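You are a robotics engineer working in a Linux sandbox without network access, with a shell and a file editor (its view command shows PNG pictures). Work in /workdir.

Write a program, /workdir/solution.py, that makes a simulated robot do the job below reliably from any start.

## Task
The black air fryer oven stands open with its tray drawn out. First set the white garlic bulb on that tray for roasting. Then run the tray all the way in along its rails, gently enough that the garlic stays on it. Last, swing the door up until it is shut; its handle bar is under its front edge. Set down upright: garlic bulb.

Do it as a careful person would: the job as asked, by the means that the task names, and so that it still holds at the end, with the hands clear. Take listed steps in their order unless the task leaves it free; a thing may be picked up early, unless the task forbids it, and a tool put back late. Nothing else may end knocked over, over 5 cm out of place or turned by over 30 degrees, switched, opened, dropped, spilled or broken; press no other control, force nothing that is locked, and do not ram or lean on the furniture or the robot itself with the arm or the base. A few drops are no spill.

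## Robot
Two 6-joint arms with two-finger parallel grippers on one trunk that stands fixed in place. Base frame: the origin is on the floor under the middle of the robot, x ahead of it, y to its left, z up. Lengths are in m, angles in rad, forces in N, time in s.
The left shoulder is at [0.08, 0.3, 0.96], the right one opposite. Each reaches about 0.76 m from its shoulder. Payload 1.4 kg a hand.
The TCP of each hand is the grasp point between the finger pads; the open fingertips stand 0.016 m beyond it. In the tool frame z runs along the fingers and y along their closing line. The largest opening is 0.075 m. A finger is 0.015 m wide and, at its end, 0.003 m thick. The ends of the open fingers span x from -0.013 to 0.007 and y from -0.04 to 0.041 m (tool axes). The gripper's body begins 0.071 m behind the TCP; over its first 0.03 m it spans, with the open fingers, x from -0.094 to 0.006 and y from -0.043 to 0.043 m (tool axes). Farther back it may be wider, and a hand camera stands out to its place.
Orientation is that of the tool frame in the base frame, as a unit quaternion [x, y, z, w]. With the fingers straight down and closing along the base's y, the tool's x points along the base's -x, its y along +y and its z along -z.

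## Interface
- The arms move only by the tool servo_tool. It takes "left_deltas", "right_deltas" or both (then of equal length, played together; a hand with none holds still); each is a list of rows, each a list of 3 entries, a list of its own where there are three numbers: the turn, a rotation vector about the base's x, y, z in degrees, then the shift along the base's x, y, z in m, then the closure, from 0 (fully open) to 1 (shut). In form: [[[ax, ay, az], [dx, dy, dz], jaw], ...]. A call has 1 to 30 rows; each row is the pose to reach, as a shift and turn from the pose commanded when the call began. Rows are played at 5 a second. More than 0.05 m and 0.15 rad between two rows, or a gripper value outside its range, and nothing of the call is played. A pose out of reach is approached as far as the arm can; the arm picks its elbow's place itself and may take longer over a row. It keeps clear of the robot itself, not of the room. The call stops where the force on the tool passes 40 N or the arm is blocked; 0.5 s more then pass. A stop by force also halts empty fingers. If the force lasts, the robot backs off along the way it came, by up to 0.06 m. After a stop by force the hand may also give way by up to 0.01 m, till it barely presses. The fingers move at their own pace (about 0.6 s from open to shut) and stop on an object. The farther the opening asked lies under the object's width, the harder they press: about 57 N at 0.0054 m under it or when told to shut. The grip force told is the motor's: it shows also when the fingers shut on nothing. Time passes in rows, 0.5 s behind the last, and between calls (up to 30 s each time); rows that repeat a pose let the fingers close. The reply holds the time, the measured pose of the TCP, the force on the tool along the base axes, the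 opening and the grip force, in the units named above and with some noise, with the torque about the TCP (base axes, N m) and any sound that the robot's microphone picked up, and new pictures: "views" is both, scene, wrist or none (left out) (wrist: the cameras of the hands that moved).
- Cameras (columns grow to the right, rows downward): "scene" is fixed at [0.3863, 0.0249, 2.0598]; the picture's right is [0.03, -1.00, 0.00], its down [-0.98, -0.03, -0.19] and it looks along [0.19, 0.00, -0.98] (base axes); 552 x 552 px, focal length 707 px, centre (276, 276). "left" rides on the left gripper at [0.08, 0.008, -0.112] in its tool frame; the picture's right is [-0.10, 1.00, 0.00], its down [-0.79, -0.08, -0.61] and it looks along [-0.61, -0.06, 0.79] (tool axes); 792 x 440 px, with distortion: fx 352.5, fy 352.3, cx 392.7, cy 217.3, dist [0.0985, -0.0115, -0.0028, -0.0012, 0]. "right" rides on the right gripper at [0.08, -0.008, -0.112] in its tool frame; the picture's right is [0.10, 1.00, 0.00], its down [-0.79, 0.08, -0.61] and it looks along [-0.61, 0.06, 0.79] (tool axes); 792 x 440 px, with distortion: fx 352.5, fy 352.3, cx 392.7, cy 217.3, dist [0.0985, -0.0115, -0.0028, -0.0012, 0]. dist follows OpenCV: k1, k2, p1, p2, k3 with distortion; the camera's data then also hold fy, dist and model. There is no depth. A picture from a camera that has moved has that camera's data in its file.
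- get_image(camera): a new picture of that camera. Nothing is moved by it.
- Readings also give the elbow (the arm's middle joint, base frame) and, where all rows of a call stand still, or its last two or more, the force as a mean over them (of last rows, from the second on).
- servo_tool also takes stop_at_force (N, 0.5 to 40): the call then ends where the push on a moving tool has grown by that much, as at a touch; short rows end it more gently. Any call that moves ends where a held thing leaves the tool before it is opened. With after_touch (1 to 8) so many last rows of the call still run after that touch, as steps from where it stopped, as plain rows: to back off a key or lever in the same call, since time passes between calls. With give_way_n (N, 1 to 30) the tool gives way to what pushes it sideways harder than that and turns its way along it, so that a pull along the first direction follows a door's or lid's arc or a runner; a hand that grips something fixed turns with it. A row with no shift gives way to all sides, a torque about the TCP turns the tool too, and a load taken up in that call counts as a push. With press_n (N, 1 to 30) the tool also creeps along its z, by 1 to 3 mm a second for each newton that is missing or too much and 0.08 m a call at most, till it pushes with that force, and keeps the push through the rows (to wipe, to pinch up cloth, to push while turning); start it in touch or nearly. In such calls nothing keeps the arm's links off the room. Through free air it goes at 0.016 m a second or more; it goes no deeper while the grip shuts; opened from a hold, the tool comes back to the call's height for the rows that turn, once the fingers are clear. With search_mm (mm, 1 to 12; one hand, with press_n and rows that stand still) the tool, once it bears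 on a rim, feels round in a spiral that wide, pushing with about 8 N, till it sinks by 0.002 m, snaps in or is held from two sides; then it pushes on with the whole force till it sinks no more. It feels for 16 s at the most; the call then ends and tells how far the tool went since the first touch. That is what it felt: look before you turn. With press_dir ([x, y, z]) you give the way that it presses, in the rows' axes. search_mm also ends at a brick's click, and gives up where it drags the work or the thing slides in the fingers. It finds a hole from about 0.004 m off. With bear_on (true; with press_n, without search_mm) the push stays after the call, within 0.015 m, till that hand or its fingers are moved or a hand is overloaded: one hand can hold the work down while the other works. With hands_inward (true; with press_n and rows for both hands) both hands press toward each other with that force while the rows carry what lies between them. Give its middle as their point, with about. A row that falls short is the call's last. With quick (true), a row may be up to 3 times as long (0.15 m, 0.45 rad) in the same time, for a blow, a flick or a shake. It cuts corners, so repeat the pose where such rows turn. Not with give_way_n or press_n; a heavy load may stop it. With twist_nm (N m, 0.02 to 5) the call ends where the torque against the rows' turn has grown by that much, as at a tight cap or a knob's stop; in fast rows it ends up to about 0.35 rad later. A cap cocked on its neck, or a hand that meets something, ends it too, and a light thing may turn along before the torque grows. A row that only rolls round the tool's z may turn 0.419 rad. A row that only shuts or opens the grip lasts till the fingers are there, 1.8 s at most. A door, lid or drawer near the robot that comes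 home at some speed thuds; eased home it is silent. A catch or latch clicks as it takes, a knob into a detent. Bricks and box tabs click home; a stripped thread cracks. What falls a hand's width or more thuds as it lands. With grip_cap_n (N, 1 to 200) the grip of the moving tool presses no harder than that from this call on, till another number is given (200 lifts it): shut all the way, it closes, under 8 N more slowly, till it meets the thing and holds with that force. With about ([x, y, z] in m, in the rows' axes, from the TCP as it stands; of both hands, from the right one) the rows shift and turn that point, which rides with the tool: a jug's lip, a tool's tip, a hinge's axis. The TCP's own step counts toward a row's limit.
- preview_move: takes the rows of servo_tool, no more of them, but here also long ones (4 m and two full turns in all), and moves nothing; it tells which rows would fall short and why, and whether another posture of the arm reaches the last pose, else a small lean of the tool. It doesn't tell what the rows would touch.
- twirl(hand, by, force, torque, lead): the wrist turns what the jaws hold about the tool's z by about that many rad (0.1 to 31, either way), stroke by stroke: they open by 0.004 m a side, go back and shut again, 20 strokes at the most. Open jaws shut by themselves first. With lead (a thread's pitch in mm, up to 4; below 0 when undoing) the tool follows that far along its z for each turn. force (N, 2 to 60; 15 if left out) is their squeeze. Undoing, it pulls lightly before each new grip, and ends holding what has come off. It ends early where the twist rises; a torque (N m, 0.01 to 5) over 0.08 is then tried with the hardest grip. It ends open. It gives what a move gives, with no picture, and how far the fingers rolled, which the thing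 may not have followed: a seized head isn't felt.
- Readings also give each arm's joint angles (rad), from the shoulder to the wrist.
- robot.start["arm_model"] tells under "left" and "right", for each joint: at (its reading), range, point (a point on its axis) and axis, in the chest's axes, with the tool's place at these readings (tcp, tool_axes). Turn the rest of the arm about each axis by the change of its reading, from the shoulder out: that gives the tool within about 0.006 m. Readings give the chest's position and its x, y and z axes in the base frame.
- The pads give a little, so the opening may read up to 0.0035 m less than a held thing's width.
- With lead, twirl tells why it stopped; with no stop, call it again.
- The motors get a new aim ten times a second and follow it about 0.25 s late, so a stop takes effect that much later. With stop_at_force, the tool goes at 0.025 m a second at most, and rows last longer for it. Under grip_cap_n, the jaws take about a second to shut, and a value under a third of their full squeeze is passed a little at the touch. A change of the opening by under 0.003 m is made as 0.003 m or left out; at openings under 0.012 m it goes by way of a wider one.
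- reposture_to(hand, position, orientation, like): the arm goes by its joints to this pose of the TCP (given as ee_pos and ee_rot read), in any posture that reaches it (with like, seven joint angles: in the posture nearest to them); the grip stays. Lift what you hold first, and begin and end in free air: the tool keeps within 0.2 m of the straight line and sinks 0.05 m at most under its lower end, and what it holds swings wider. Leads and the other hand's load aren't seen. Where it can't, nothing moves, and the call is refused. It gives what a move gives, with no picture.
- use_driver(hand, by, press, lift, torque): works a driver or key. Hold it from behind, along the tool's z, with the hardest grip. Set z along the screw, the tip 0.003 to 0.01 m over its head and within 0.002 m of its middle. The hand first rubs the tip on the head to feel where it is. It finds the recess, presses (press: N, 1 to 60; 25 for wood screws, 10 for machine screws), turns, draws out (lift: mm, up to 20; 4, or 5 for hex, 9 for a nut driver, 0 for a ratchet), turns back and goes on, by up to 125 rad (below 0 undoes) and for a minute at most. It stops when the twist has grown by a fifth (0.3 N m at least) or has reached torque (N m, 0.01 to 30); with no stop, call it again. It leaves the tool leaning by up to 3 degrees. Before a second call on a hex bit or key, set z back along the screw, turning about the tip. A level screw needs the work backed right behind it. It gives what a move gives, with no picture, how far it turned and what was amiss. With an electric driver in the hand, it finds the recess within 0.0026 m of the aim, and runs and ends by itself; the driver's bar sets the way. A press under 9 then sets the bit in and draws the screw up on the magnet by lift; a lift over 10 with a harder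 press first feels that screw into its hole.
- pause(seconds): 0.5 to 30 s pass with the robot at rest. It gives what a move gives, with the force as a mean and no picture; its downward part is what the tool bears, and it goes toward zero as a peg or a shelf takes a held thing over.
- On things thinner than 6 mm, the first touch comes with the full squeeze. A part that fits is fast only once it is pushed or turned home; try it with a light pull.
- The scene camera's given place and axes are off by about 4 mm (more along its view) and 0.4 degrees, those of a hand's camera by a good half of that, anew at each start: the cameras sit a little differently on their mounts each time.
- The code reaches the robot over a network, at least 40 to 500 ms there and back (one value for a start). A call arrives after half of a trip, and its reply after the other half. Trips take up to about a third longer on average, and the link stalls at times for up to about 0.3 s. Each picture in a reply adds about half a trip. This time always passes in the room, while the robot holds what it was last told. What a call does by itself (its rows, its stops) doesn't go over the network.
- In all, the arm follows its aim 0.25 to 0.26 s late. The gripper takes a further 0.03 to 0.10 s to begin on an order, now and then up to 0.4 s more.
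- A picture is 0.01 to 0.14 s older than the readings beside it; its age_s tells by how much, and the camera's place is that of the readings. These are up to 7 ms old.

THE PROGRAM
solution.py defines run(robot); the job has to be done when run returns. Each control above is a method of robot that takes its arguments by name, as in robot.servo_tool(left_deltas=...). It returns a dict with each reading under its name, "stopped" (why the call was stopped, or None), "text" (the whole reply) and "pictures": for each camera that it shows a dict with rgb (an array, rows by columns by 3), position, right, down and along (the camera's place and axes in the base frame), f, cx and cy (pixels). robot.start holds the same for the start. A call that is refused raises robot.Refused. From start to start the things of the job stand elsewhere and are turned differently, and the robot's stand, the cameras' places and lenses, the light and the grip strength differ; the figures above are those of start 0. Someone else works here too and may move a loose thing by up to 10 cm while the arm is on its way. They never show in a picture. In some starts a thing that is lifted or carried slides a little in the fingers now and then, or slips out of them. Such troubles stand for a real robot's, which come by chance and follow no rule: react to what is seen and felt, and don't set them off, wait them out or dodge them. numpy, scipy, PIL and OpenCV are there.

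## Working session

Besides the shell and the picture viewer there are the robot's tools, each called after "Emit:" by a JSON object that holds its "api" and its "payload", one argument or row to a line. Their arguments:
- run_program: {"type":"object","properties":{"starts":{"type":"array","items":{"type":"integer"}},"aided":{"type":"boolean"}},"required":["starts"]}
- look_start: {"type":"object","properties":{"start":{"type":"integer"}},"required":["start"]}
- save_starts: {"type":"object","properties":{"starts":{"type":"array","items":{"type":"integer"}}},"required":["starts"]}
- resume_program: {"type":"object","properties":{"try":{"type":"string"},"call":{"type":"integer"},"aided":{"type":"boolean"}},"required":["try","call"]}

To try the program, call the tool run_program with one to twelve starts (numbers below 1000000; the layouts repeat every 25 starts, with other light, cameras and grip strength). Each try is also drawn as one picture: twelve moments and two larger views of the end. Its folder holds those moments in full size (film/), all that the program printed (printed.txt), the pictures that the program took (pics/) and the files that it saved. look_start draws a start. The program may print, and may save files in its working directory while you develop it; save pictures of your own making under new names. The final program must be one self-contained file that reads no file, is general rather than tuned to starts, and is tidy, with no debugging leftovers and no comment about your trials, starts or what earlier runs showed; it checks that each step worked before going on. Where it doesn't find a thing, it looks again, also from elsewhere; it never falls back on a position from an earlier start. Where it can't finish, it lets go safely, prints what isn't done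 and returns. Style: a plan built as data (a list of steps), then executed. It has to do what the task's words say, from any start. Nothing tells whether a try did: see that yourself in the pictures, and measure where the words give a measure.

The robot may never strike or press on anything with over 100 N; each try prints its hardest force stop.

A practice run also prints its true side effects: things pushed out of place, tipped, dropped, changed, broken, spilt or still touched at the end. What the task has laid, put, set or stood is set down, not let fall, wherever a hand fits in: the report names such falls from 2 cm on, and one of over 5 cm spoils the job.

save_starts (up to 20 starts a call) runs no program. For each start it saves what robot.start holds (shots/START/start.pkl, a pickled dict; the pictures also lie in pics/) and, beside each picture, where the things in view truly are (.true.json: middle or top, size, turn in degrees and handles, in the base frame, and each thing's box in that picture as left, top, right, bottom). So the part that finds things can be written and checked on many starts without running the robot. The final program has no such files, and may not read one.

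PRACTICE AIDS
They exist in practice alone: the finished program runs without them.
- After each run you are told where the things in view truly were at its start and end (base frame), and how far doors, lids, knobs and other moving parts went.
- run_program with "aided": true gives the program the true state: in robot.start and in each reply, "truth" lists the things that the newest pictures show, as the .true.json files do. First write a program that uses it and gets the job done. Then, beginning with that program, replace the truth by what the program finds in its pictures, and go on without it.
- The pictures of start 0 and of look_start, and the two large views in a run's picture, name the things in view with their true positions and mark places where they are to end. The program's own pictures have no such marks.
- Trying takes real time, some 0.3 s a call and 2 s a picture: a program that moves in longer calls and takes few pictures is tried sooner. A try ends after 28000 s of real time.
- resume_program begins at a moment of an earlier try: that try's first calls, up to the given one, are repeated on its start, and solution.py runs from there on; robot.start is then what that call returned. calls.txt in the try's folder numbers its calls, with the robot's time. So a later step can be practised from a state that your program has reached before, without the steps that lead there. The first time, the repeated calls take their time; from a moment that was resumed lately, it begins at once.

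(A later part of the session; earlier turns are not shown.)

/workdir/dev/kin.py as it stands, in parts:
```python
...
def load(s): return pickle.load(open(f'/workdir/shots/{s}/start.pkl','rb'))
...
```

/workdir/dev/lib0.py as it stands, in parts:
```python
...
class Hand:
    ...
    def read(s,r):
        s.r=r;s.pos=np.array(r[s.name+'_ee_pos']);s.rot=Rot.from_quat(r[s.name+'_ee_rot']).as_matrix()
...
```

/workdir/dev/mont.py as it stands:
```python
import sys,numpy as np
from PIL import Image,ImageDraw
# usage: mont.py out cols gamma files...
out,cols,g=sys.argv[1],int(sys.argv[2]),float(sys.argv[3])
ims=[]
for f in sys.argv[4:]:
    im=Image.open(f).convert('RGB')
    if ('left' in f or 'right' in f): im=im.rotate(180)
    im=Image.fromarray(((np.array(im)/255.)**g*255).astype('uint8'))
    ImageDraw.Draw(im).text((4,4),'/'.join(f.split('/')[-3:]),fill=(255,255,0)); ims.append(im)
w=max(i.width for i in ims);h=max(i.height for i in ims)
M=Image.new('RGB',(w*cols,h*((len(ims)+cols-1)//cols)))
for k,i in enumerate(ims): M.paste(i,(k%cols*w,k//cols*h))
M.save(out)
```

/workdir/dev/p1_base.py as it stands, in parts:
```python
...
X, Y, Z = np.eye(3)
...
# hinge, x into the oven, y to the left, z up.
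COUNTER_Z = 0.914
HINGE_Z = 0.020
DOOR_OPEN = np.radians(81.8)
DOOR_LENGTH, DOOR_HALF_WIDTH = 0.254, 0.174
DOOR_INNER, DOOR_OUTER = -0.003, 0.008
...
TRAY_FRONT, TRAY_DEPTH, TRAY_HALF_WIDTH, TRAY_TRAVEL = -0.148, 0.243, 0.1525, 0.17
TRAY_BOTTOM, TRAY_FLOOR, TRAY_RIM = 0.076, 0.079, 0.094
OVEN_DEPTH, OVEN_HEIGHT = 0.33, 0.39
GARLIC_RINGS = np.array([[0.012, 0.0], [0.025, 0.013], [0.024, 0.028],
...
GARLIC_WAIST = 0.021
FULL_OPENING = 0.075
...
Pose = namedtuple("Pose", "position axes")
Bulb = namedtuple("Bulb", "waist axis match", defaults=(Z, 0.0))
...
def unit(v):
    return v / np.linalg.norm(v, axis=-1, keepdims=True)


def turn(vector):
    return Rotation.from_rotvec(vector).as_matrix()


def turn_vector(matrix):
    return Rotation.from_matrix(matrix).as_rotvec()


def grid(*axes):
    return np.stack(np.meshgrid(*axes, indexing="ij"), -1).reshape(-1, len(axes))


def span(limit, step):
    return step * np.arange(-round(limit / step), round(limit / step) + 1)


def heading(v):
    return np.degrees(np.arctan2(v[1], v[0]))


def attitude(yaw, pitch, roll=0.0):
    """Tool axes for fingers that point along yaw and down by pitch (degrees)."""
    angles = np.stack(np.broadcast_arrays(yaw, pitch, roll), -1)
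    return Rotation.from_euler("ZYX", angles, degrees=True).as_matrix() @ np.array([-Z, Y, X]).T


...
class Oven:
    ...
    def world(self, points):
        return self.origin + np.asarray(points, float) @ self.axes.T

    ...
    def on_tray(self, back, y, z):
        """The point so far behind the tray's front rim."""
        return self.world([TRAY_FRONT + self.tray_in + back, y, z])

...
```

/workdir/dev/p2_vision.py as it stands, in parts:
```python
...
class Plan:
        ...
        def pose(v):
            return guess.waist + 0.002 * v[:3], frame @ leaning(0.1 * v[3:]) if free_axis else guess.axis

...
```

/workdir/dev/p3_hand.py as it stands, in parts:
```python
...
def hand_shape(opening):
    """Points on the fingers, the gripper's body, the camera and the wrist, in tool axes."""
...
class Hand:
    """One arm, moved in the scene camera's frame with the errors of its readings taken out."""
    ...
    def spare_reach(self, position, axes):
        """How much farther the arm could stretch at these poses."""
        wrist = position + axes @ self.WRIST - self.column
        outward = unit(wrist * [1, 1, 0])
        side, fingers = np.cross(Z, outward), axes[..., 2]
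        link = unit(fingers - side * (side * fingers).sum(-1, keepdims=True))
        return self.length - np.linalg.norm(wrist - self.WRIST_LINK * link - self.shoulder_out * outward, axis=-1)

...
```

View /workdir/start0/pics/000_scene.png

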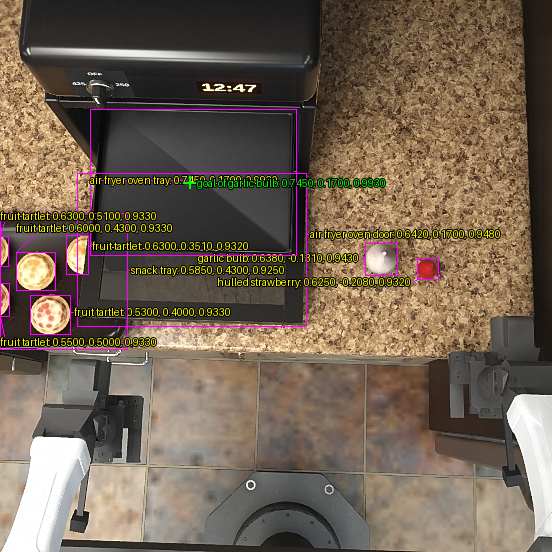

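```bash
cd /workdir && cat > dev/lay.py <<'E'
import json,glob
for s in range(25):
    t=json.load(open(glob.glob(f'/workdir/shots/{s}/pics/*scene*.true.json')[0]))['things']
    g=[x for x in t if x['name']=='garlic bulb'][0]; d=[x for x in t if x['name'].endswith('door')][0]
    o=[(x['name'][:12],x['centre'][:2]) for x in t if 'centre' in x and x['centre'][1]<d['pivot'][1]-0.1 and x['centre'][2]>0.9 and x is not g]
    print(s,d['pivot'][:2],g['centre'][:2],g['yaw'],'rel',[round(g['centre'][i]-d['pivot'][i],3) for i in (0,1)],o)
E
python3 dev/lay.py; cat dev/kin.py; python3 - <<'E'
import pickle,numpy as np
s=pickle.load(open('/workdir/shots/0/start.pkl','rb'))
print(s.keys()); 
for k,v in s['arm_model']['right'].items(): print(k,v)
E
```

```text
0 [0.773, 0.17] [0.638, -0.131] 160.0 rel [-0.135, -0.301] [('hulled straw', [0.625, -0.208])]
1 [0.773, 0.17] [0.649, -0.245] 6.0 rel [-0.124, -0.415] [('hulled straw', [0.552, -0.28])]
2 [0.773, 0.12] [0.594, -0.178] 79.0 rel [-0.179, -0.298] [('hulled straw', [0.74, -0.33])]
3 [0.773, 0.12] [0.654, -0.121] -79.0 rel [-0.119, -0.241] [('hulled straw', [0.728, -0.33])]
4 [0.773, 0.17] [0.578, -0.167] 118.0 rel [-0.195, -0.337] [('hulled straw', [0.708, -0.28])]
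5 [0.773, 0.17] [0.69, -0.201] 157.0 rel [-0.083, -0.371] [('hulled straw', [0.625, -0.319])]
6 [0.773, 0.12] [0.703, -0.177] 38.0 rel [-0.07, -0.297] [('hulled straw', [0.742, -0.33])]
7 [0.773, 0.12] [0.62, -0.114] -53.0 rel [-0.153, -0.234] [('hulled straw', [0.66, -0.33])]
8 [0.773, 0.17] [0.654, -0.155] 156.0 rel [-0.119, -0.325] [('hulled straw', [0.512, -0.28])]
9 [0.773, 0.12] [0.551, -0.259] 28.0 rel [-0.222, -0.379] [('hulled straw', [0.663, -0.33])]
10 [0.773, 0.17] [0.649, -0.124] -17.0 rel [-0.124, -0.294] [('hulled straw', [0.718, -0.28])]
11 [0.723, 0.12] [0.62, -0.141] -139.0 rel [-0.103, -0.261] [('hulled straw', [0.511, -0.33])]
12 [0.773, 0.17] [0.659, -0.124] 3.0 rel [-0.114, -0.294] [('hulled straw', [0.567, -0.28])]
13 [0.723, 0.02] [0.528, -0.202] 167.0 rel [-0.195, -0.222] [('hulled straw', [0.496, -0.43])]
14 [0.773, 0.17] [0.59, -0.261] 4.0 rel [-0.183, -0.431] [('hulled straw', [0.512, -0.28])]
15 [0.773, 0.17] [0.565, -0.219] -179.0 rel [-0.208, -0.389] [('hulled straw', [0.625, -0.331])]
16 [0.723, 0.12] [0.631, -0.217] -24.0 rel [-0.092, -0.337] [('hulled straw', [0.487, -0.33])]
17 [0.773, 0.12] [0.626, -0.231] 22.0 rel [-0.147, -0.351] [('hulled straw', [0.737, -0.33])]
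18 [0.773, 0.17] [0.705, -0.26] -83.0 rel [-0.068, -0.43] [('hulled straw', [0.625, -0.349])]
19 [0.773, 0.17] [0.745, -0.131] -63.0 rel [-0.028, -0.301] [('hulled straw', [0.625, -0.198])]
20 [0.773, 0.17] [0.535, -0.118] -112.0 rel [-0.238, -0.288] [('hulled straw', [0.674, -0.28])]
21 [0.773, 0.07] [0.564, -0.195] -170.0 rel [-0.209, -0.265] [('hulled straw', [0.625, -0.44])]
22 [0.773, 0.17] [0.707, -0.277] -102.0 rel [-0.066, -0.447] [('hulled straw', [0.625, -0.315])]
23 [0.773, 0.17] [0.715, -0.194] -52.0 rel [-0.058, -0.364] [('hulled straw', [0.703, -0.28])]
24 [0.773, 0.12] [0.652, -0.199] 157.0 rel [-0.121, -0.319] [('hulled straw', [0.575, -0.33])]
import numpy as np, pickle
from scipy.spatial.transform import Rotation as Rot
from scipy.optimize import least_squares
np.set_printoptions(precision=3,suppress=True,linewidth=160)
class Arm:
    def __init__(s,model,chest=(0,0,0.96)):
        k=[0,1,3,4,5,6]
        s.at=np.array(model['at'])[k]; s.rng=np.array(model['range'])[k]
        s.pt=np.array(model['point'])[k]+chest; s.ax=np.array(model['axis'])[k]
        s.ax/=np.linalg.norm(s.ax,axis=1)[:,None]
        s.tcp=np.array(model['tcp'])+chest; s.R=Rot.from_matrix(np.array(model['tool_axes']).T).as_matrix()
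    def fk(s,q,full=False):
        R=np.eye(3);t=np.zeros(3);pts=[]
        for i in range(6):
            pts.append(R@s.pt[i]+t)
            Ri=Rot.from_rotvec(s.ax[i]*(q[i]-s.at[i])).as_matrix()
            t=t+R@(s.pt[i]-Ri@s.pt[i]);R=R@Ri
        if full: return R@s.tcp+t,R@s.R,pts
        return R@s.tcp+t,R@s.R
    def ik(s,p,R,q0=None):
        def f(q):
            a,B=s.fk(q); return np.r_[a-p,0.2*Rot.from_matrix(B@R.T).as_rotvec()]
        q0=np.array([0,0.8,1.0,0,1.57,0]) if q0 is None else q0
        r=least_squares(f,np.clip(q0,s.rng[:,0]+1e-3,s.rng[:,1]-1e-3),bounds=(s.rng[:,0],s.rng[:,1]))
        return r.x,np.linalg.norm(r.fun)
def ori(yaw,pitch,roll=0):
    F=np.array([[0,0,1],[0,1,0],[-1,0,0.]])
    return Rot.from_euler('ZYX',[yaw,pitch,roll],degrees=True).as_matrix()@F
def load(s): return pickle.load(open(f'/workdir/shots/{s}/start.pkl','rb'))
def backproj(p,u,v,z):
    d=p['along']+p['right']*(u-p['cx'])/p['f']+p['down']*(v-p['cy'])/p['f']
    return p['position']+d*(z-p['position'][2])/d[2]
dict_keys(['stopped', 'text', 'time', 'left_ee_pos', 'left_ee_rot', 'left_wrist_force', 'left_moment', 'left_gripper_width', 'left_grip_force', 'left_joint angles', 'left_elbow', 'right_ee_pos', 'right_ee_rot', 'right_wrist_force', 'right_moment', 'right_gripper_width', 'right_grip_force', 'right_joint angles', 'right_elbow', 'chest position', 'chest axes', 'pictures', 'arm_model'])
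at [0.00506, 0.46618, 0.0, 1.62996, 1.0465, 1.57743, -0.00436]
range [[-2.58309, 3.01942], [-1.53589, 2.05949], [0.0, 0.0], [0.03491, 3.05433], [-1.53589, 1.53589], [0.03491, 3.10669], [-2.05949, 2.05949]]
point [[0.06, -0.3, -0.0409], [0.08, -0.2999, 0.0], [0.08, -0.2999, 0.0], [0.1986, -0.2993, 0.2358], [0.4407, -0.2981, 0.1649], [0.4801, -0.2979, 0.0908], [0.4406, -0.2983, 0.0556]]
axis [[0.0, 0.0, 1.0], [-0.005, 1.0, 0.0], [0.0, 0.0, 0.0], [-0.005, 1.0, 0.0], [-0.005, 1.0, 0.0], [-1.0, -0.005, 0.0011], [-0.001, -0.0066, -1.0]]
slides [False, False, False, False, False, False, False]
tcp [0.3965, -0.2996, -0.0754]
tool_axes [[-1.0, -0.0093, 0.0011], [-0.0093, 0.9999, -0.0066], [-0.001, -0.0066, -1.0]]
```

View /workdir/runs/008_start0/film.png

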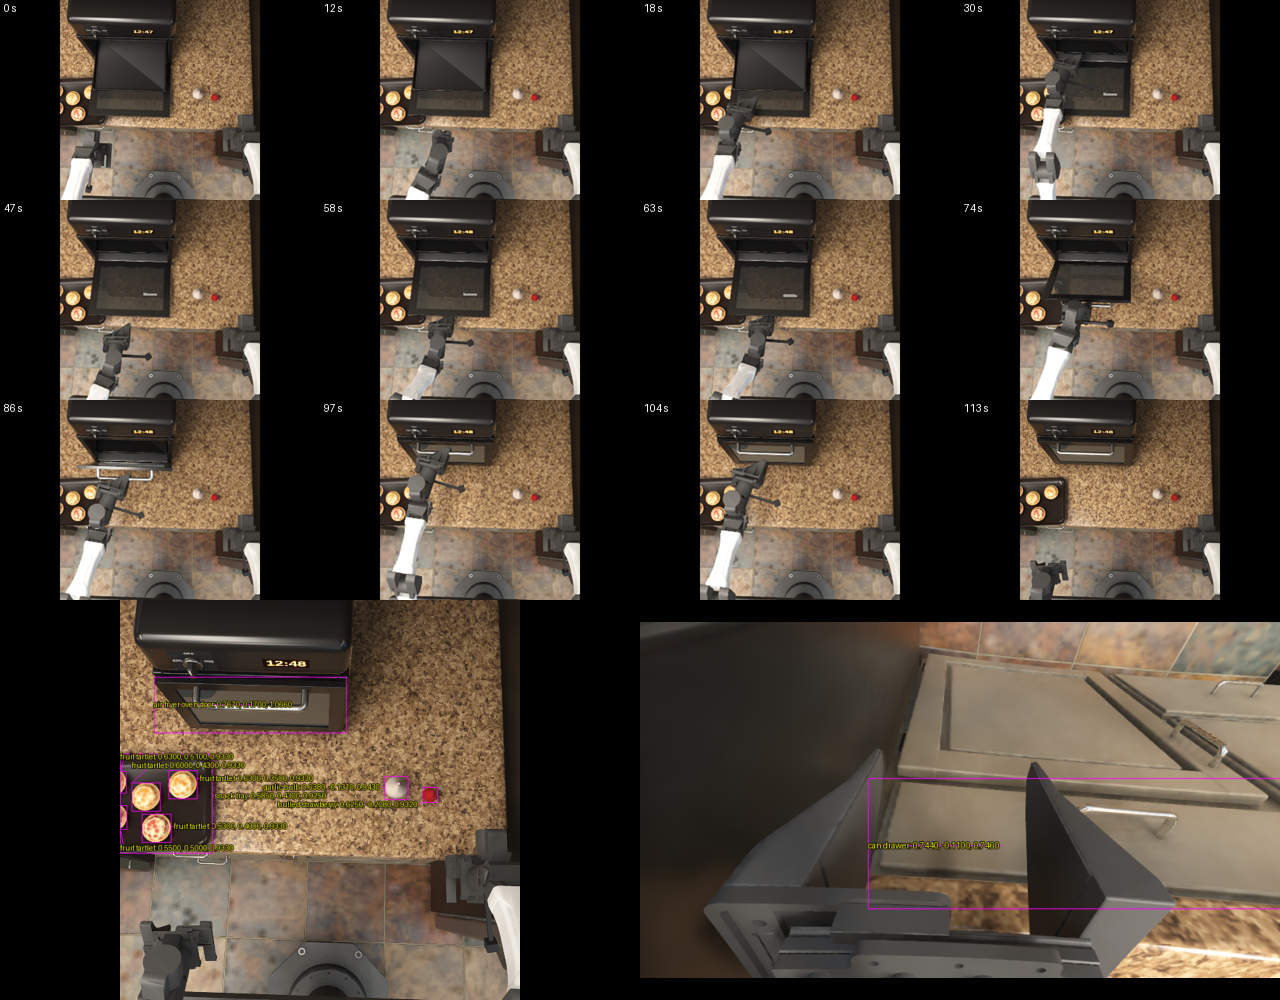

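```bash
cd /workdir && cat dev/e2.py; python3 - <<'E'
import pickle,numpy as np
np.set_printoptions(precision=3,suppress=True)
for s in (19,21,6):
    L=pickle.load(open(f'/workdir/runs/005_start{s}/log.pkl','rb'))
    print(s)
    for e in L:
        r=e[-1] if isinstance(e,tuple) else e
        g=[t['centre'] for t in r.get('truth',[]) if t['name']=='garlic bulb']
        print('  ',r['time'],r['right_ee_pos'],r['left_ee_pos'],g)
E
```

```text
def run(robot):
    L=Hand(robot,'left');R=Hand(robot,'right')
    LOG.append(('start',robot.start))
    T=robot.start['truth']
    g=np.array([t for t in T if t['name']=='garlic bulb'][0]['centre']);g[2]=0.938
    pv=np.array([t for t in T if t['name']=='air fryer oven door'][0]['pivot'])
    o=np.array([pv[0]-0.773,pv[1],0])
    L.go([L.p[0]+0.02,0.28,1.02],ori(0,45,0))
    R.go([R.p[0]+0.02,-0.28,1.04],ori(0,45,0))
    yaw=np.degrees(np.arctan2(g[1]+0.3,g[0]-0.06));e=np.array([np.cos(np.radians(yaw)),np.sin(np.radians(yaw)),0])
    p=42 if np.hypot(g[0]-0.06,g[1]+0.3)<0.66 else 32
    R.go(g-0.09*e+[0,0,0.08],ori(yaw,p),views='wrist',tag='g1')
    R.go(g-0.055*e+[0,0,0.04],ori(yaw,p),views='both',tag='g2')
    R.go(g-0.09*e+[0,0,0.1],ori(yaw,p))
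    R.go([0.38,-0.28,1.05],ori(0,45))
    L.go(o+[0.44,0,1.02],ori(-10,30,0),views='wrist',tag='o1')
    L.go(o+[0.46,0,0.99],ori(-10,25,0),views='wrist',tag='o2')
    L.go(o+[0.46,0,1.08],ori(-10,28,0))
    L.go(o+[0.66,0.03,1.07],ori(-10,28,0),views='wrist',tag='o3')
    L.go(o+[0.56,0.03,1.08],ori(-10,25,-90))
    L.go(o+[0.57,0.03,1.02],ori(-10,25,-90),views='wrist',tag='o4')
    L.go(o+[0.44,0.03,1.02],ori(-10,15,-90))
    L.go(o+[0.45,0.02,0.96],ori(-10,10,-90),views='wrist',tag='o5')
    dump()
19
   0.0 [0.398, -0.2998, 0.8846] [0.3056, 0.2995, 0.8853] [[0.745, -0.131, 0.943]]
   2.2 [0.3981, -0.2997, 0.8846] [0.3247, 0.2804, 1.0195] [[0.745, -0.131, 0.943]]
   4.2 [0.4174, -0.2815, 1.0376] [0.3246, 0.2802, 1.0194] [[0.745, -0.131, 0.943]]
   6.8 [0.6571, -0.1531, 1.0238] [0.3246, 0.2803, 1.0193] [[0.747, -0.136, 0.943]]
   7.8 [0.6903, -0.1432, 0.9811] [0.3246, 0.2802, 1.0192] [[0.775, -0.216, 0.943]]
   9.2 [0.661, -0.1506, 1.0326] [0.3246, 0.2802, 1.0192] [[0.775, -0.216, 0.943]]
   12.0 [0.3825, -0.2786, 1.0531] [0.3245, 0.2803, 1.0191] [[0.775, -0.216, 0.943]]
   13.8 [0.3825, -0.2787, 1.053] [0.4363, 0.174, 1.0161] [[0.775, -0.216, 0.943]]
   15.0 [0.3825, -0.2787, 1.0529] [0.4592, 0.1698, 0.9931] [[0.775, -0.216, 0.943]]
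   16.5 [0.3824, -0.2787, 1.0529] [0.4586, 0.1699, 1.0767] [[0.775, -0.216, 0.943]]
   18.4 [0.3823, -0.2787, 1.0528] [0.6558, 0.1974, 1.0735] [[0.775, -0.216, 0.943]]
   21.9 [0.3822, -0.2787, 1.0526] [0.5617, 0.1987, 1.0775] [[0.775, -0.216, 0.943]]
   23.1 [0.3822, -0.2788, 1.0526] [0.5701, 0.1998, 1.0256] [[0.775, -0.216, 0.943]]
   24.7 [0.3821, -0.2786, 1.0526] [0.4428, 0.1993, 1.0186] [[0.775, -0.216, 0.943]]
   25.9 [0.3821, -0.2787, 1.0526] [0.4519, 0.1894, 0.9628] [[0.775, -0.216, 0.943]]
21
   0.0 [0.3939, -0.3001, 0.8844] [0.3061, 0.2997, 0.8844] [[0.564, -0.195, 0.943]]
   2.3 [0.3939, -0.3001, 0.8844] [0.3258, 0.28, 1.0204] [[0.564, -0.195, 0.943]]
   4.5 [0.4144, -0.2809, 1.0405] [0.3257, 0.2799, 1.0203] [[0.564, -0.195, 0.943]]
   6.0 [0.4725, -0.2167, 1.0158] [0.3257, 0.28, 1.0202] [[0.564, -0.195, 0.943]]
   7.3 [0.5052, -0.2072, 0.9779] [0.3257, 0.2799, 1.0201] [[0.534, -0.249, 0.943]]
   9.0 [0.4764, -0.2152, 1.0349] [0.3256, 0.2799, 1.0201] [[0.524, -0.266, 0.943]]
   10.6 [0.3863, -0.2782, 1.0508] [0.3256, 0.2799, 1.02] [[0.524, -0.266, 0.943]]
   13.0 [0.3862, -0.2782, 1.0507] [0.436, 0.0749, 1.0188] [[0.524, -0.266, 0.943]]
   14.3 [0.3862, -0.2783, 1.0506] [0.4598, 0.0683, 0.9944] [[0.524, -0.266, 0.943]]
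   16.1 [0.3861, -0.2783, 1.0505] [0.4597, 0.0671, 1.0731] [[0.524, -0.266, 0.943]]
   18.3 [0.386, -0.2784, 1.0504] [0.6568, 0.1031, 1.0771] [[0.524, -0.266, 0.943]]
   22.0 [0.3861, -0.2785, 1.0502] [0.5614, 0.1, 1.0745] [[0.524, -0.266, 0.943]]
   23.4 [0.3861, -0.2786, 1.0501] [0.5676, 0.0998, 1.0259] [[0.524, -0.266, 0.943]]
   25.3 [0.386, -0.2786, 1.05] [0.4412, 0.0969, 1.0187] [[0.524, -0.266, 0.943]]
   26.7 [0.386, -0.2787, 1.05] [0.4487, 0.0891, 0.9653] [[0.524, -0.266, 0.943]]
6
   0.0 [0.3932, -0.2996, 0.8844] [0.3059, 0.2981, 0.8848] [[0.703, -0.177, 0.943]]
   2.1 [0.3932, -0.2994, 0.8844] [0.3258, 0.2802, 1.0189] [[0.703, -0.177, 0.943]]
   4.1 [0.4129, -0.281, 1.0398] [0.3257, 0.2802, 1.0189] [[0.703, -0.177, 0.943]]
   6.3 [0.6135, -0.1948, 1.0215] [0.3257, 0.2802, 1.0188] [[0.703, -0.177, 0.943]]
   7.4 [0.6444, -0.1888, 0.9779] [0.3257, 0.2802, 1.0188] [[0.74, -0.22, 0.943]]
   8.8 [0.6156, -0.1947, 1.0296] [0.3256, 0.2801, 1.0187] [[0.74, -0.22, 0.943]]
   11.2 [0.3852, -0.278, 1.0525] [0.3256, 0.2801, 1.0186] [[0.74, -0.22, 0.943]]
   13.2 [0.3851, -0.2781, 1.0524] [0.4363, 0.1229, 1.0178] [[0.74, -0.22, 0.943]]
   14.3 [0.3851, -0.2781, 1.0523] [0.4606, 0.1193, 0.9954] [[0.74, -0.22, 0.943]]
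   15.8 [0.385, -0.2781, 1.0522] [0.4602, 0.1195, 1.0749] [[0.74, -0.22, 0.943]]
   17.8 [0.385, -0.2782, 1.0521] [0.658, 0.1483, 1.0756] [[0.74, -0.22, 0.943]]
   21.4 [0.3848, -0.2781, 1.052] [0.5612, 0.1493, 1.0751] [[0.74, -0.22, 0.943]]
   22.6 [0.3848, -0.2781, 1.052] [0.5686, 0.1493, 1.0254] [[0.74, -0.22, 0.943]]
   24.3 [0.3847, -0.2782, 1.0519] [0.4411, 0.1495, 1.0188] [[0.74, -0.22, 0.943]]
   25.6 [0.3847, -0.2782, 1.0518] [0.4517, 0.1401, 0.9629] [[0.74, -0.22, 0.943]]
```

```bash
cd /workdir && python3 -c "
import scipy,cv2,numpy,sys;print(scipy.__version__,cv2.__version__,numpy.__version__,sys.version)"; nproc; cat dev/tv.py | head -50; cat dev/t4.py; python3 dev/mont.py /tmp/m.png 2 0.8 $(ls runs/005_start19/pics/*right.png | tail -n 2) $(ls runs/005_start13/pics/*right.png | tail -n 2) $(ls runs/005_start13/pics/*left.png | sed -n '2p;4p')
```

```text
1.16.1 4.12.0 2.3.5 3.13.15 (main, Aug  5 2026, 12:25:43) [GCC 15.3.0]
2
import pickle,json,sys,time
exec(open('/workdir/dev/p1_base.py').read()+open('/workdir/dev/p2_vision.py').read())
from PIL import Image
np.set_printoptions(precision=4,suppress=True,linewidth=170)
def thing(T,n,key=None): return [x for x in T if x['name']==n and (key is None or key in x)][0]
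def true_oven(T):
    pv=thing(T,'air fryer oven door')['pivot'];return Oven(np.array([pv[0],pv[1],COUNTER_Z]))
def mount(r,c):
    v=View(r['pictures'][c]);p=np.array(r[c+'_ee_pos']);R=Rotation.from_quat(r[c+'_ee_rot']).as_matrix();v.move(R.T,p,-p)
    return -align_edges(v,finger_edges(r[c+'_gripper_width']),(.007,.007,.009),.001)[0]
def hand_view(r,c,m=np.zeros(3)):
    v=View(r['pictures'][c]);p=np.array(r[c+'_ee_pos']);R=Rotation.from_quat(r[c+'_ee_rot']).as_matrix();w=r[c+'_gripper_width'];v.eye=v.eye+R@m
    for s in (-1,1):
        v.hide(p+finger_shape(s,w)@R.T,6)
    v.hide(p+grid([0.007,-0.09],[-0.05,0.05],[-0.065,-0.1])@R.T,4)
    return v,p,R
def draw(v,edges=(),pts=None,flip=True,mask=False):
    im=(255*(v.rgb/255)**.8).astype('uint8').copy()
    if mask: im[v.free<.5]=im[v.free<.5]//2+np.array([0,0,80],'uint8')
    for a,b,_ in edges:
        cv2.polylines(im,[(v.project(np.linspace(a,b,8))*16).astype(np.int32)],False,(0,255,0),1,cv2.LINE_AA,4)
    if pts is not None:
        for q in pts: cv2.circle(im,tuple((q*16).astype(int).tolist()),12,(0,255,0),-1,cv2.LINE_AA,4)
    return im[::-1,::-1] if flip else im
def save(ims,cols,f='/workdir/pics/z.png',k=1):
    ims=list(ims)
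    while len(ims)%cols: ims.append(ims[0]*0)
    a=np.vstack([np.hstack(ims[i:i+cols]) for i in range(0,len(ims),cols)])
    if k!=1: a=cv2.resize(a,None,fx=k,fy=k,interpolation=cv2.INTER_AREA if k<1 else cv2.INTER_CUBIC)
    Image.fromarray(a).save(f)
from tv import *
for s in range(40):
    r=pickle.load(open(f'../shots/{s}/start.pkl','rb'));T=json.load(open(f'../shots/{s}/pics/000_scene.true.json'))
    T=T if isinstance(T,list) else T['things']
    v=View(r['pictures']['scene']);t=time.time();o=find_oven(v);to=true_oven(T);g=find_garlic(v,o);b=find_berries(v)
    tg=np.array(thing(T,'garlic bulb')['centre']);tb=[x['centre'] for x in T if 'strawb' in x['name']]
    print(s,'oven',((o.origin-to.origin)[:2]*1000).round(),round(np.degrees(o.yaw),1),'garlic rel',None if g is None else ((o.local(g.waist)-to.local(tg))[:2]*1000).round(),g and round(g.match,2),'berry',[((o.local(x)-to.local(tb[0]))[:2]*1000).round().tolist() if tb else x for x in b],len(tb),f'{time.time()-t:.1f}s')
```

View /tmp/m.png

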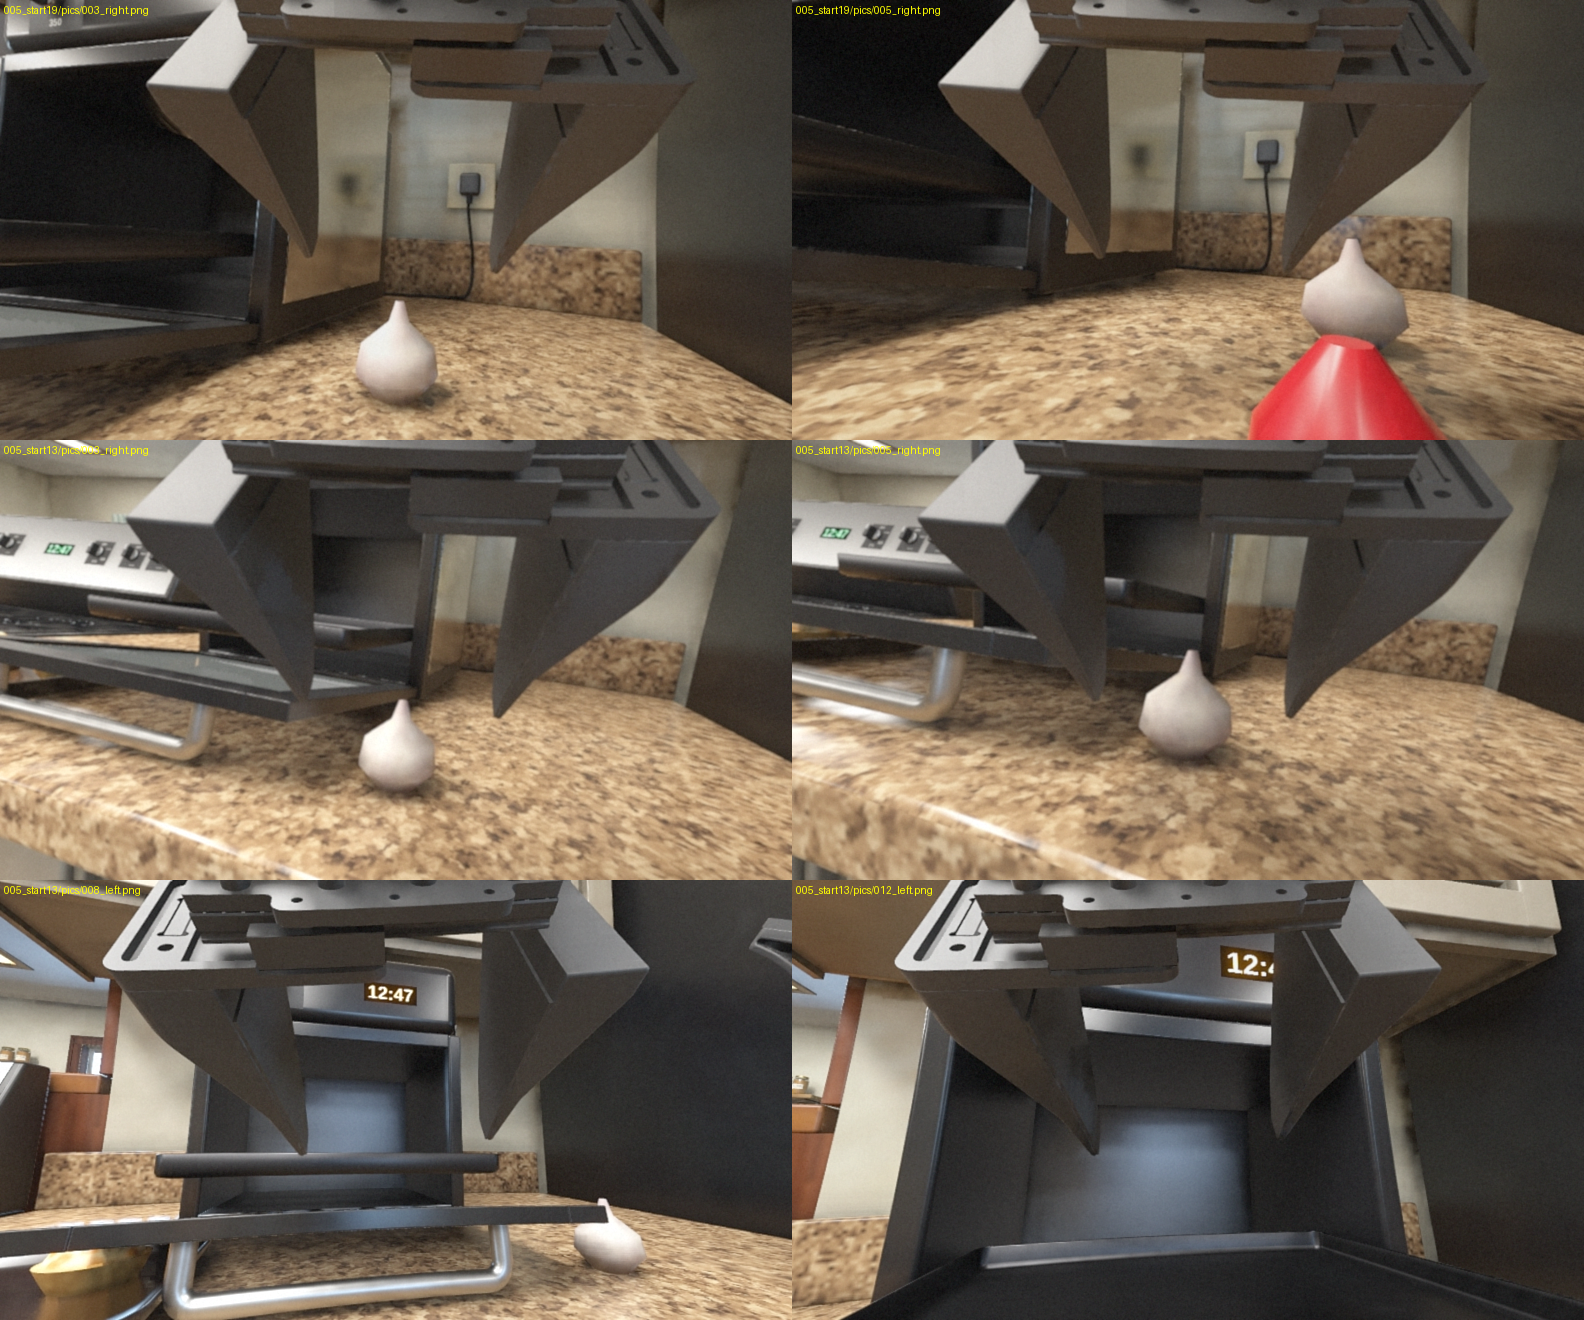

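```bash
cd /workdir/dev && cat > p4_plan.py <<'E'
# ---------------------------------------------------------------- planning

PITCHES = np.arange(26.0, 61.0, 2.0)
YAWS = span(36, 6)
# Where the garlic's waist may lie in the hand. The shallower holds let the camera
# clear the counter with a flatter hand, which reaches farther.
HOLDS = np.array([[-0.002, 0, 0.005], [0.003, 0, 0.009], [0.007, 0, 0.013]])
AMPLE, SCANT = 0.014, 0.006

Carry = namedtuple("Carry", "room hand axes hold spots")


def box_distance(points, low, high):
    beyond = np.maximum(np.subtract(low, points), np.subtract(points, high))
    return np.linalg.norm(np.maximum(beyond, 0), axis=-1) + np.minimum(beyond.max(-1), 0)


def standoff(axes):
    """From a grasp to the place above and behind it where the hand waits and looks."""
    return 0.07 * Z - 0.05 * unit(axes[..., 2] * [1, 1, 0])


@dataclass
class Kitchen:
    """What has been seen, and the room that it leaves for a hand."""
    oven: Oven = None
    garlic: Bulb = None
    berries: list = field(default_factory=list)

    def clearance(self, points):
        """How far points are from the things around; floors may be passed more closely."""
        oven = self.oven
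        local = oven.local(points)
        folded = np.stack([local[..., 0], np.abs(local[..., 1]), local[..., 2]], -1)
        by_door = (folded - HINGE_Z * Z) @ turn((np.pi / 2 - oven.door) * Y)
        front, back = TRAY_FRONT + oven.tray_in, TRAY_FRONT + oven.tray_in + TRAY_DEPTH
        distances = [
            box_distance(local, (COUNTER_EDGE, -9, -9), (9, 9, 0)) + 0.006,
            box_distance(folded, (front, -9, -9), (back, TRAY_HALF_WIDTH, TRAY_FLOOR)) + 0.006,
            box_distance(folded, (front, -9, -9), (front + 0.01, TRAY_HALF_WIDTH, TRAY_RIM)),
            box_distance(folded, (front, TRAY_HALF_WIDTH - 0.01, -9), (back, TRAY_HALF_WIDTH, TRAY_RIM)),
            box_distance(by_door, (-DOOR_LENGTH, -9, -0.1), (0, DOOR_HALF_WIDTH, -DOOR_INNER)),
            box_distance(folded, (0, -9, -9), (OVEN_DEPTH, OVEN_HALF_WIDTH, OVEN_HEIGHT)),
            points[..., 1] - min(-0.3, self.garlic.waist[1]) + 0.085]
        distances += [np.linalg.norm(points - berry, axis=-1) - 0.024 for berry in self.berries]
        return np.min(distances, 0)

    def room(self, hand, position, axes):
        """The least of the clearance and the spare reach on the way into these grasps, up to AMPLE."""
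        shape = hand_shape(FULL_OPENING) @ np.swapaxes(axes, -1, -2)
        room = np.minimum(hand.spare_reach(position, axes) + 0.004, AMPLE)
        for part in (0, 0.3):
            points = (position + part * standoff(axes))[..., None, :] + shape
            room = np.minimum(room, self.clearance(points).min(-1))
        return room

    def postures(self, hand, waist, holds=HOLDS, pitches=PITCHES, roll=0.0):
        """For each hold and pitch, the room that the best heading leaves, and the tool's axes there."""
        angles = grid(pitches, heading(waist - hand.column) + YAWS)
        axes = attitude(angles[:, 1], angles[:, 0], roll).reshape(len(pitches), len(YAWS), 3, 3)
        room = np.array([self.room(hand, waist - axes @ hold, axes) for hold in holds]) - 4e-5 * np.abs(YAWS)
        return room.max(-1), axes[np.arange(len(pitches)), room.argmax(-1)]

    def tray_spots(self):
        """Places for the waist on the tray, each with a small price for lying off its middle."""
        return [(self.oven.on_tray(back, y, TRAY_FLOOR + GARLIC_WAIST), 0.03 * np.hypot(back - 0.1, 0.5 * y))
                for back, y in product((0.052, 0.065, 0.08, 0.095), span(0.1, 0.05))]

    def counter_spots(self):
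        """Free places for the waist on the counter beside the door."""
        around = 0.035 * turn(np.outer(np.radians(np.arange(0, 360, 30)), Z)) @ X + 0.015 * Z
        spots = self.oven.world(grid(np.arange(-0.235, -0.14, 0.03), np.arange(-0.35, -0.22, 0.03), [GARLIC_WAIST]))
        return [spot for spot in spots if self.clearance(spot + around).min() > 0.012]

    def best_carry(self, hand, waist, spots):
        """The grasp that leaves the most room both here and at one of the spots."""
        room, axes = self.postures(hand, waist)
        there = np.max([self.postures(hand, spot)[0] - price for spot, price in spots], 0)
        lean = np.abs(PITCHES[:, None] - PITCHES)
        there = np.where(lean <= 6, there[:, None] - 3e-4 * lean, -1).max(-1)
        room = (np.minimum(room, there) + 0.1 * (np.maximum(room, there) - AMPLE)
                - 0.002 * np.arange(len(HOLDS))[:, None] - 3e-5 * np.abs(PITCHES - 42))
        best = np.unravel_index(room.argmax(), room.shape)
        return Carry(room[best], hand, axes[best], HOLDS[best[0]], spots)

    def next_carry(self, left, right):
        """Onto the tray if one hand reaches both; else to a spot where the left hand can take over."""
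        direct = max((self.best_carry(hand, self.garlic.waist, self.tray_spots()) for hand in (left, right)),
                     key=lambda carry: carry.room)
        if direct.room > SCANT:
            return direct
        spots = [(spot, AMPLE - self.postures(left, spot, HOLDS[:1], np.arange(36.0, 43, 2))[0].max())
                 for spot in self.counter_spots()]
        if not spots:
            return direct
        relay = self.best_carry(right, self.garlic.waist, sorted(spots, key=lambda spot: spot[1])[:6])
        return max(direct, relay, key=lambda carry: carry.room)

    def set_down(self, hand, held, spots):
        """The room and the hand's pose that stand a garlic, held so in tool axes, on one of the spots."""
        pitch = np.degrees(np.arcsin(-held.axis[2]))
        roll = np.degrees(np.arctan2(held.axis[1], -held.axis[0]))
        leans = span(10, 2.0)
        options = []
        for spot, price in spots:
            room, axes = self.postures(hand, spot, [held.waist], pitch + leans, roll)
            room = room[0] - price - 3e-4 * np.abs(leans)
            axes = axes[0, room.argmax()]
            options.append((room.max(), Pose(spot - axes @ held.waist, axes)))
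        return max(options, key=lambda option: option[0])

    def way(self, hand, start, goal, margin, held=None):
        """Poses from start to goal, lifted as far as the things on the way need."""
        parts = np.linspace(0, 1, 9)[:, None]
        axes = turn(parts * turn_vector(goal.axes @ start.axes.T)) @ start.axes
        positions = start.position + parts * (goal.position - start.position)
        shape = hand_shape(hand.opening)
        if held:
            shape = np.concatenate([shape, held.waist + GARLIC_WAIST * unit(grid(*[[-1, 0.01, 1]] * 3))])
        shape = shape @ np.swapaxes(axes, -1, -2)
        rise = np.zeros(len(parts))
        for _ in range(24):
            rise += 0.005 * (self.clearance((positions + np.outer(rise, Z))[:, None] + shape).min(1) < margin)
        heights = positions[:, 2] + rise
        positions[:, 2] = np.where(ndimage.maximum_filter(rise, 3) > 0, ndimage.maximum_filter(heights, 3), heights)
        lack = np.maximum(0.004 - hand.spare_reach(positions, axes), 0)
        positions -= 1.2 * lack[:, None] * unit((positions - hand.column) * [1, 1, 0])
        return list(map(Pose, positions, axes))
E
python3 - <<'E'
import re
p='/workdir/dev/p1_base.py';s=open(p).read()
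s=s.replace("COUNTER_Z = 0.914\n","COUNTER_Z, COUNTER_EDGE = 0.914, -0.299\n").replace("OVEN_DEPTH, OVEN_HEIGHT = 0.33, 0.39","OVEN_DEPTH, OVEN_HALF_WIDTH, OVEN_HEIGHT = 0.33, 0.182, 0.39")
open(p,'w').write(s)
E
cat > t6.py <<'E'
import pickle,json,sys,time
exec(''.join(open('/workdir/dev/'+p).read()+'\n' for p in ['p1_base.py','p2_vision.py','p3_hand.py','p4_plan.py']))
np.set_printoptions(precision=3,suppress=True,linewidth=170)
def thing(T,n): return [x for x in T if x['name']==n][0]
def ypr(R): return Rotation.from_matrix(R @ np.array([-Z, Y, X])).as_euler("ZYX", degrees=True).round(0)
class Rb: pass
def setup(s):
    rb=Rb();rb.start=pickle.load(open(f'/workdir/shots/{s}/start.pkl','rb'));T=json.load(open(f'/workdir/shots/{s}/pics/000_scene.true.json'))['things']
    pv=thing(T,'air fryer oven door')['pivot'];o=Oven(np.array([pv[0],pv[1],COUNTER_Z]))
    k=Kitchen(o,Bulb(np.r_[thing(T,'garlic bulb')['centre'][:2],COUNTER_Z+GARLIC_WAIST]),[np.array(thing(T,'hulled strawberry')['centre'])])
    return k,Hand(rb,'left'),Hand(rb,'right')
if __name__=='__main__':
  for s in range(25):
    k,L,R=setup(s);t=time.time();out=f'{s:2d}'
    for leg in range(3):
        c=k.next_carry(L,R);held=Bulb(c.hold,Z@c.axes);room,pose=k.set_down(c.hand,held,c.spots)
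        w=pose.position+pose.axes@c.hold
        out+=f' | {c.hand.name[0]} {c.room*1000:.0f} {ypr(c.axes)[:2]} h{c.hold[2]*1000:.0f} -> {room*1000:.0f} {k.oven.local(w)[:2]} {ypr(pose.axes)[:2]}'
        k.garlic=Bulb(w)
        if w[2]>0.98: break
    print(out,f'{time.time()-t:.1f}s')
E
python3 t6.py
```

```text
 0 | r 13 [40. 44.] h5 -> 14 [-0.235 -0.32 ] [17. 44.] | l 13 [-43.  34.] h5 -> 13 [-0.068  0.05 ] [-7. 34.] 8.0s
 1 | r 14 [ 5. 42.] h5 -> 14 [-0.235 -0.32 ] [17. 42.] | l 13 [-43.  34.] h5 -> 13 [-0.068  0.05 ] [-7. 34.] 7.7s
 2 | r 14 [13. 42.] h5 -> 14 [-0.235 -0.29 ] [15. 42.] | l 12 [-45.  36.] h5 -> 13 [-0.083  0.05 ] [-12.  36.] 7.7s
 3 | r 14 [17. 42.] h5 -> 14 [-0.235 -0.29 ] [15. 42.] | l 13 [-45.  36.] h5 -> 13 [-0.083  0.05 ] [-12.  36.] 7.9s
 4 | l 11 [-36.  30.] h5 -> 12 [-0.068  0.   ] [-17.  32.] 3.7s
 5 | r 14 [ 9. 42.] h5 -> 14 [-0.235 -0.32 ] [17. 42.] | l 13 [-43.  34.] h5 -> 13 [-0.068  0.05 ] [-7. 34.] 7.8s
 6 | r 14 [11. 40.] h5 -> 14 [-0.235 -0.29 ] [15. 40.] | l 13 [-45.  36.] h5 -> 13 [-0.083  0.05 ] [-12.  36.] 7.7s
 7 | r 14 [18. 42.] h5 -> 14 [-0.235 -0.29 ] [15. 42.] | l 13 [-45.  36.] h5 -> 13 [-0.083  0.05 ] [-12.  36.] 7.6s
 8 | r 14 [14. 42.] h5 -> 14 [-0.235 -0.32 ] [17. 42.] | l 13 [-43.  34.] h5 -> 13 [-0.068  0.05 ] [-7. 34.] 8.0s
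 9 | r 14 [ 5. 42.] h5 -> 14 [-0.235 -0.29 ] [15. 42.] | l 13 [-45.  36.] h5 -> 13 [-0.083  0.05 ] [-12.  36.] 8.2s
10 | r 14 [17. 42.] h5 -> 14 [-0.235 -0.32 ] [17. 42.] | l 13 [-43.  34.] h5 -> 13 [-0.068  0.05 ] [-7. 34.] 7.9s
11 | r 6 [16. 34.] h13 -> 11 [-0.096 -0.1  ] [41. 32.] 3.7s
12 | r 14 [16. 42.] h5 -> 14 [-0.235 -0.32 ] [17. 42.] | l 13 [-43.  34.] h5 -> 13 [-0.068  0.05 ] [-7. 34.] 7.6s
13 | r 9 [42. 42.] h5 -> 11 [-0.096 -0.05 ] [25. 38.] 3.6s
14 | r 14 [ 4. 42.] h5 -> 14 [-0.235 -0.32 ] [17. 42.] | l 13 [-43.  34.] h5 -> 13 [-0.068  0.05 ] [-7. 34.] 7.7s
15 | r 14 [ 9. 42.] h5 -> 14 [-0.235 -0.32 ] [17. 42.] | l 13 [-43.  34.] h5 -> 13 [-0.068  0.05 ] [-7. 34.] 7.6s
16 | r 6 [ 8. 34.] h13 -> 11 [-0.096 -0.1  ] [41. 32.] 3.5s
17 | r 14 [ 7. 42.] h5 -> 14 [-0.235 -0.29 ] [15. 42.] | l 13 [-45.  36.] h5 -> 13 [-0.083  0.05 ] [-12.  36.] 7.7s
18 | r 14 [ 4. 42.] h5 -> 14 [-0.235 -0.32 ] [17. 42.] | l 13 [-43.  34.] h5 -> 13 [-0.068  0.05 ] [-7. 34.] 8.0s
19 | r -3 [ 8. 30.] h13 -> 14 [-0.235 -0.32 ] [17. 30.] | l 13 [-43.  34.] h5 -> 13 [-0.068  0.05 ] [-7. 34.] 9.0s
20 | l 13 [-41.  34.] h5 -> 13 [-0.068  0.05 ] [-7. 34.] 3.9s
21 | r 6 [12. 26.] h13 -> 11 [-0.096 -0.1  ] [42. 26.] 4.1s
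22 | r 14 [ 2. 42.] h5 -> 14 [-0.235 -0.32 ] [17. 42.] | l 13 [-43.  34.] h5 -> 13 [-0.068  0.05 ] [-7. 34.] 8.2s
23 | r 12 [ 3. 38.] h9 -> 14 [-0.235 -0.32 ] [17. 38.] | l 13 [-43.  34.] h5 -> 13 [-0.068  0.05 ] [-7. 34.] 7.7s
24 | r 14 [10. 42.] h5 -> 14 [-0.235 -0.29 ] [15. 42.] | l 13 [-45.  36.] h5 -> 13 [-0.083  0.05 ] [-12.  36.] 7.8s
```

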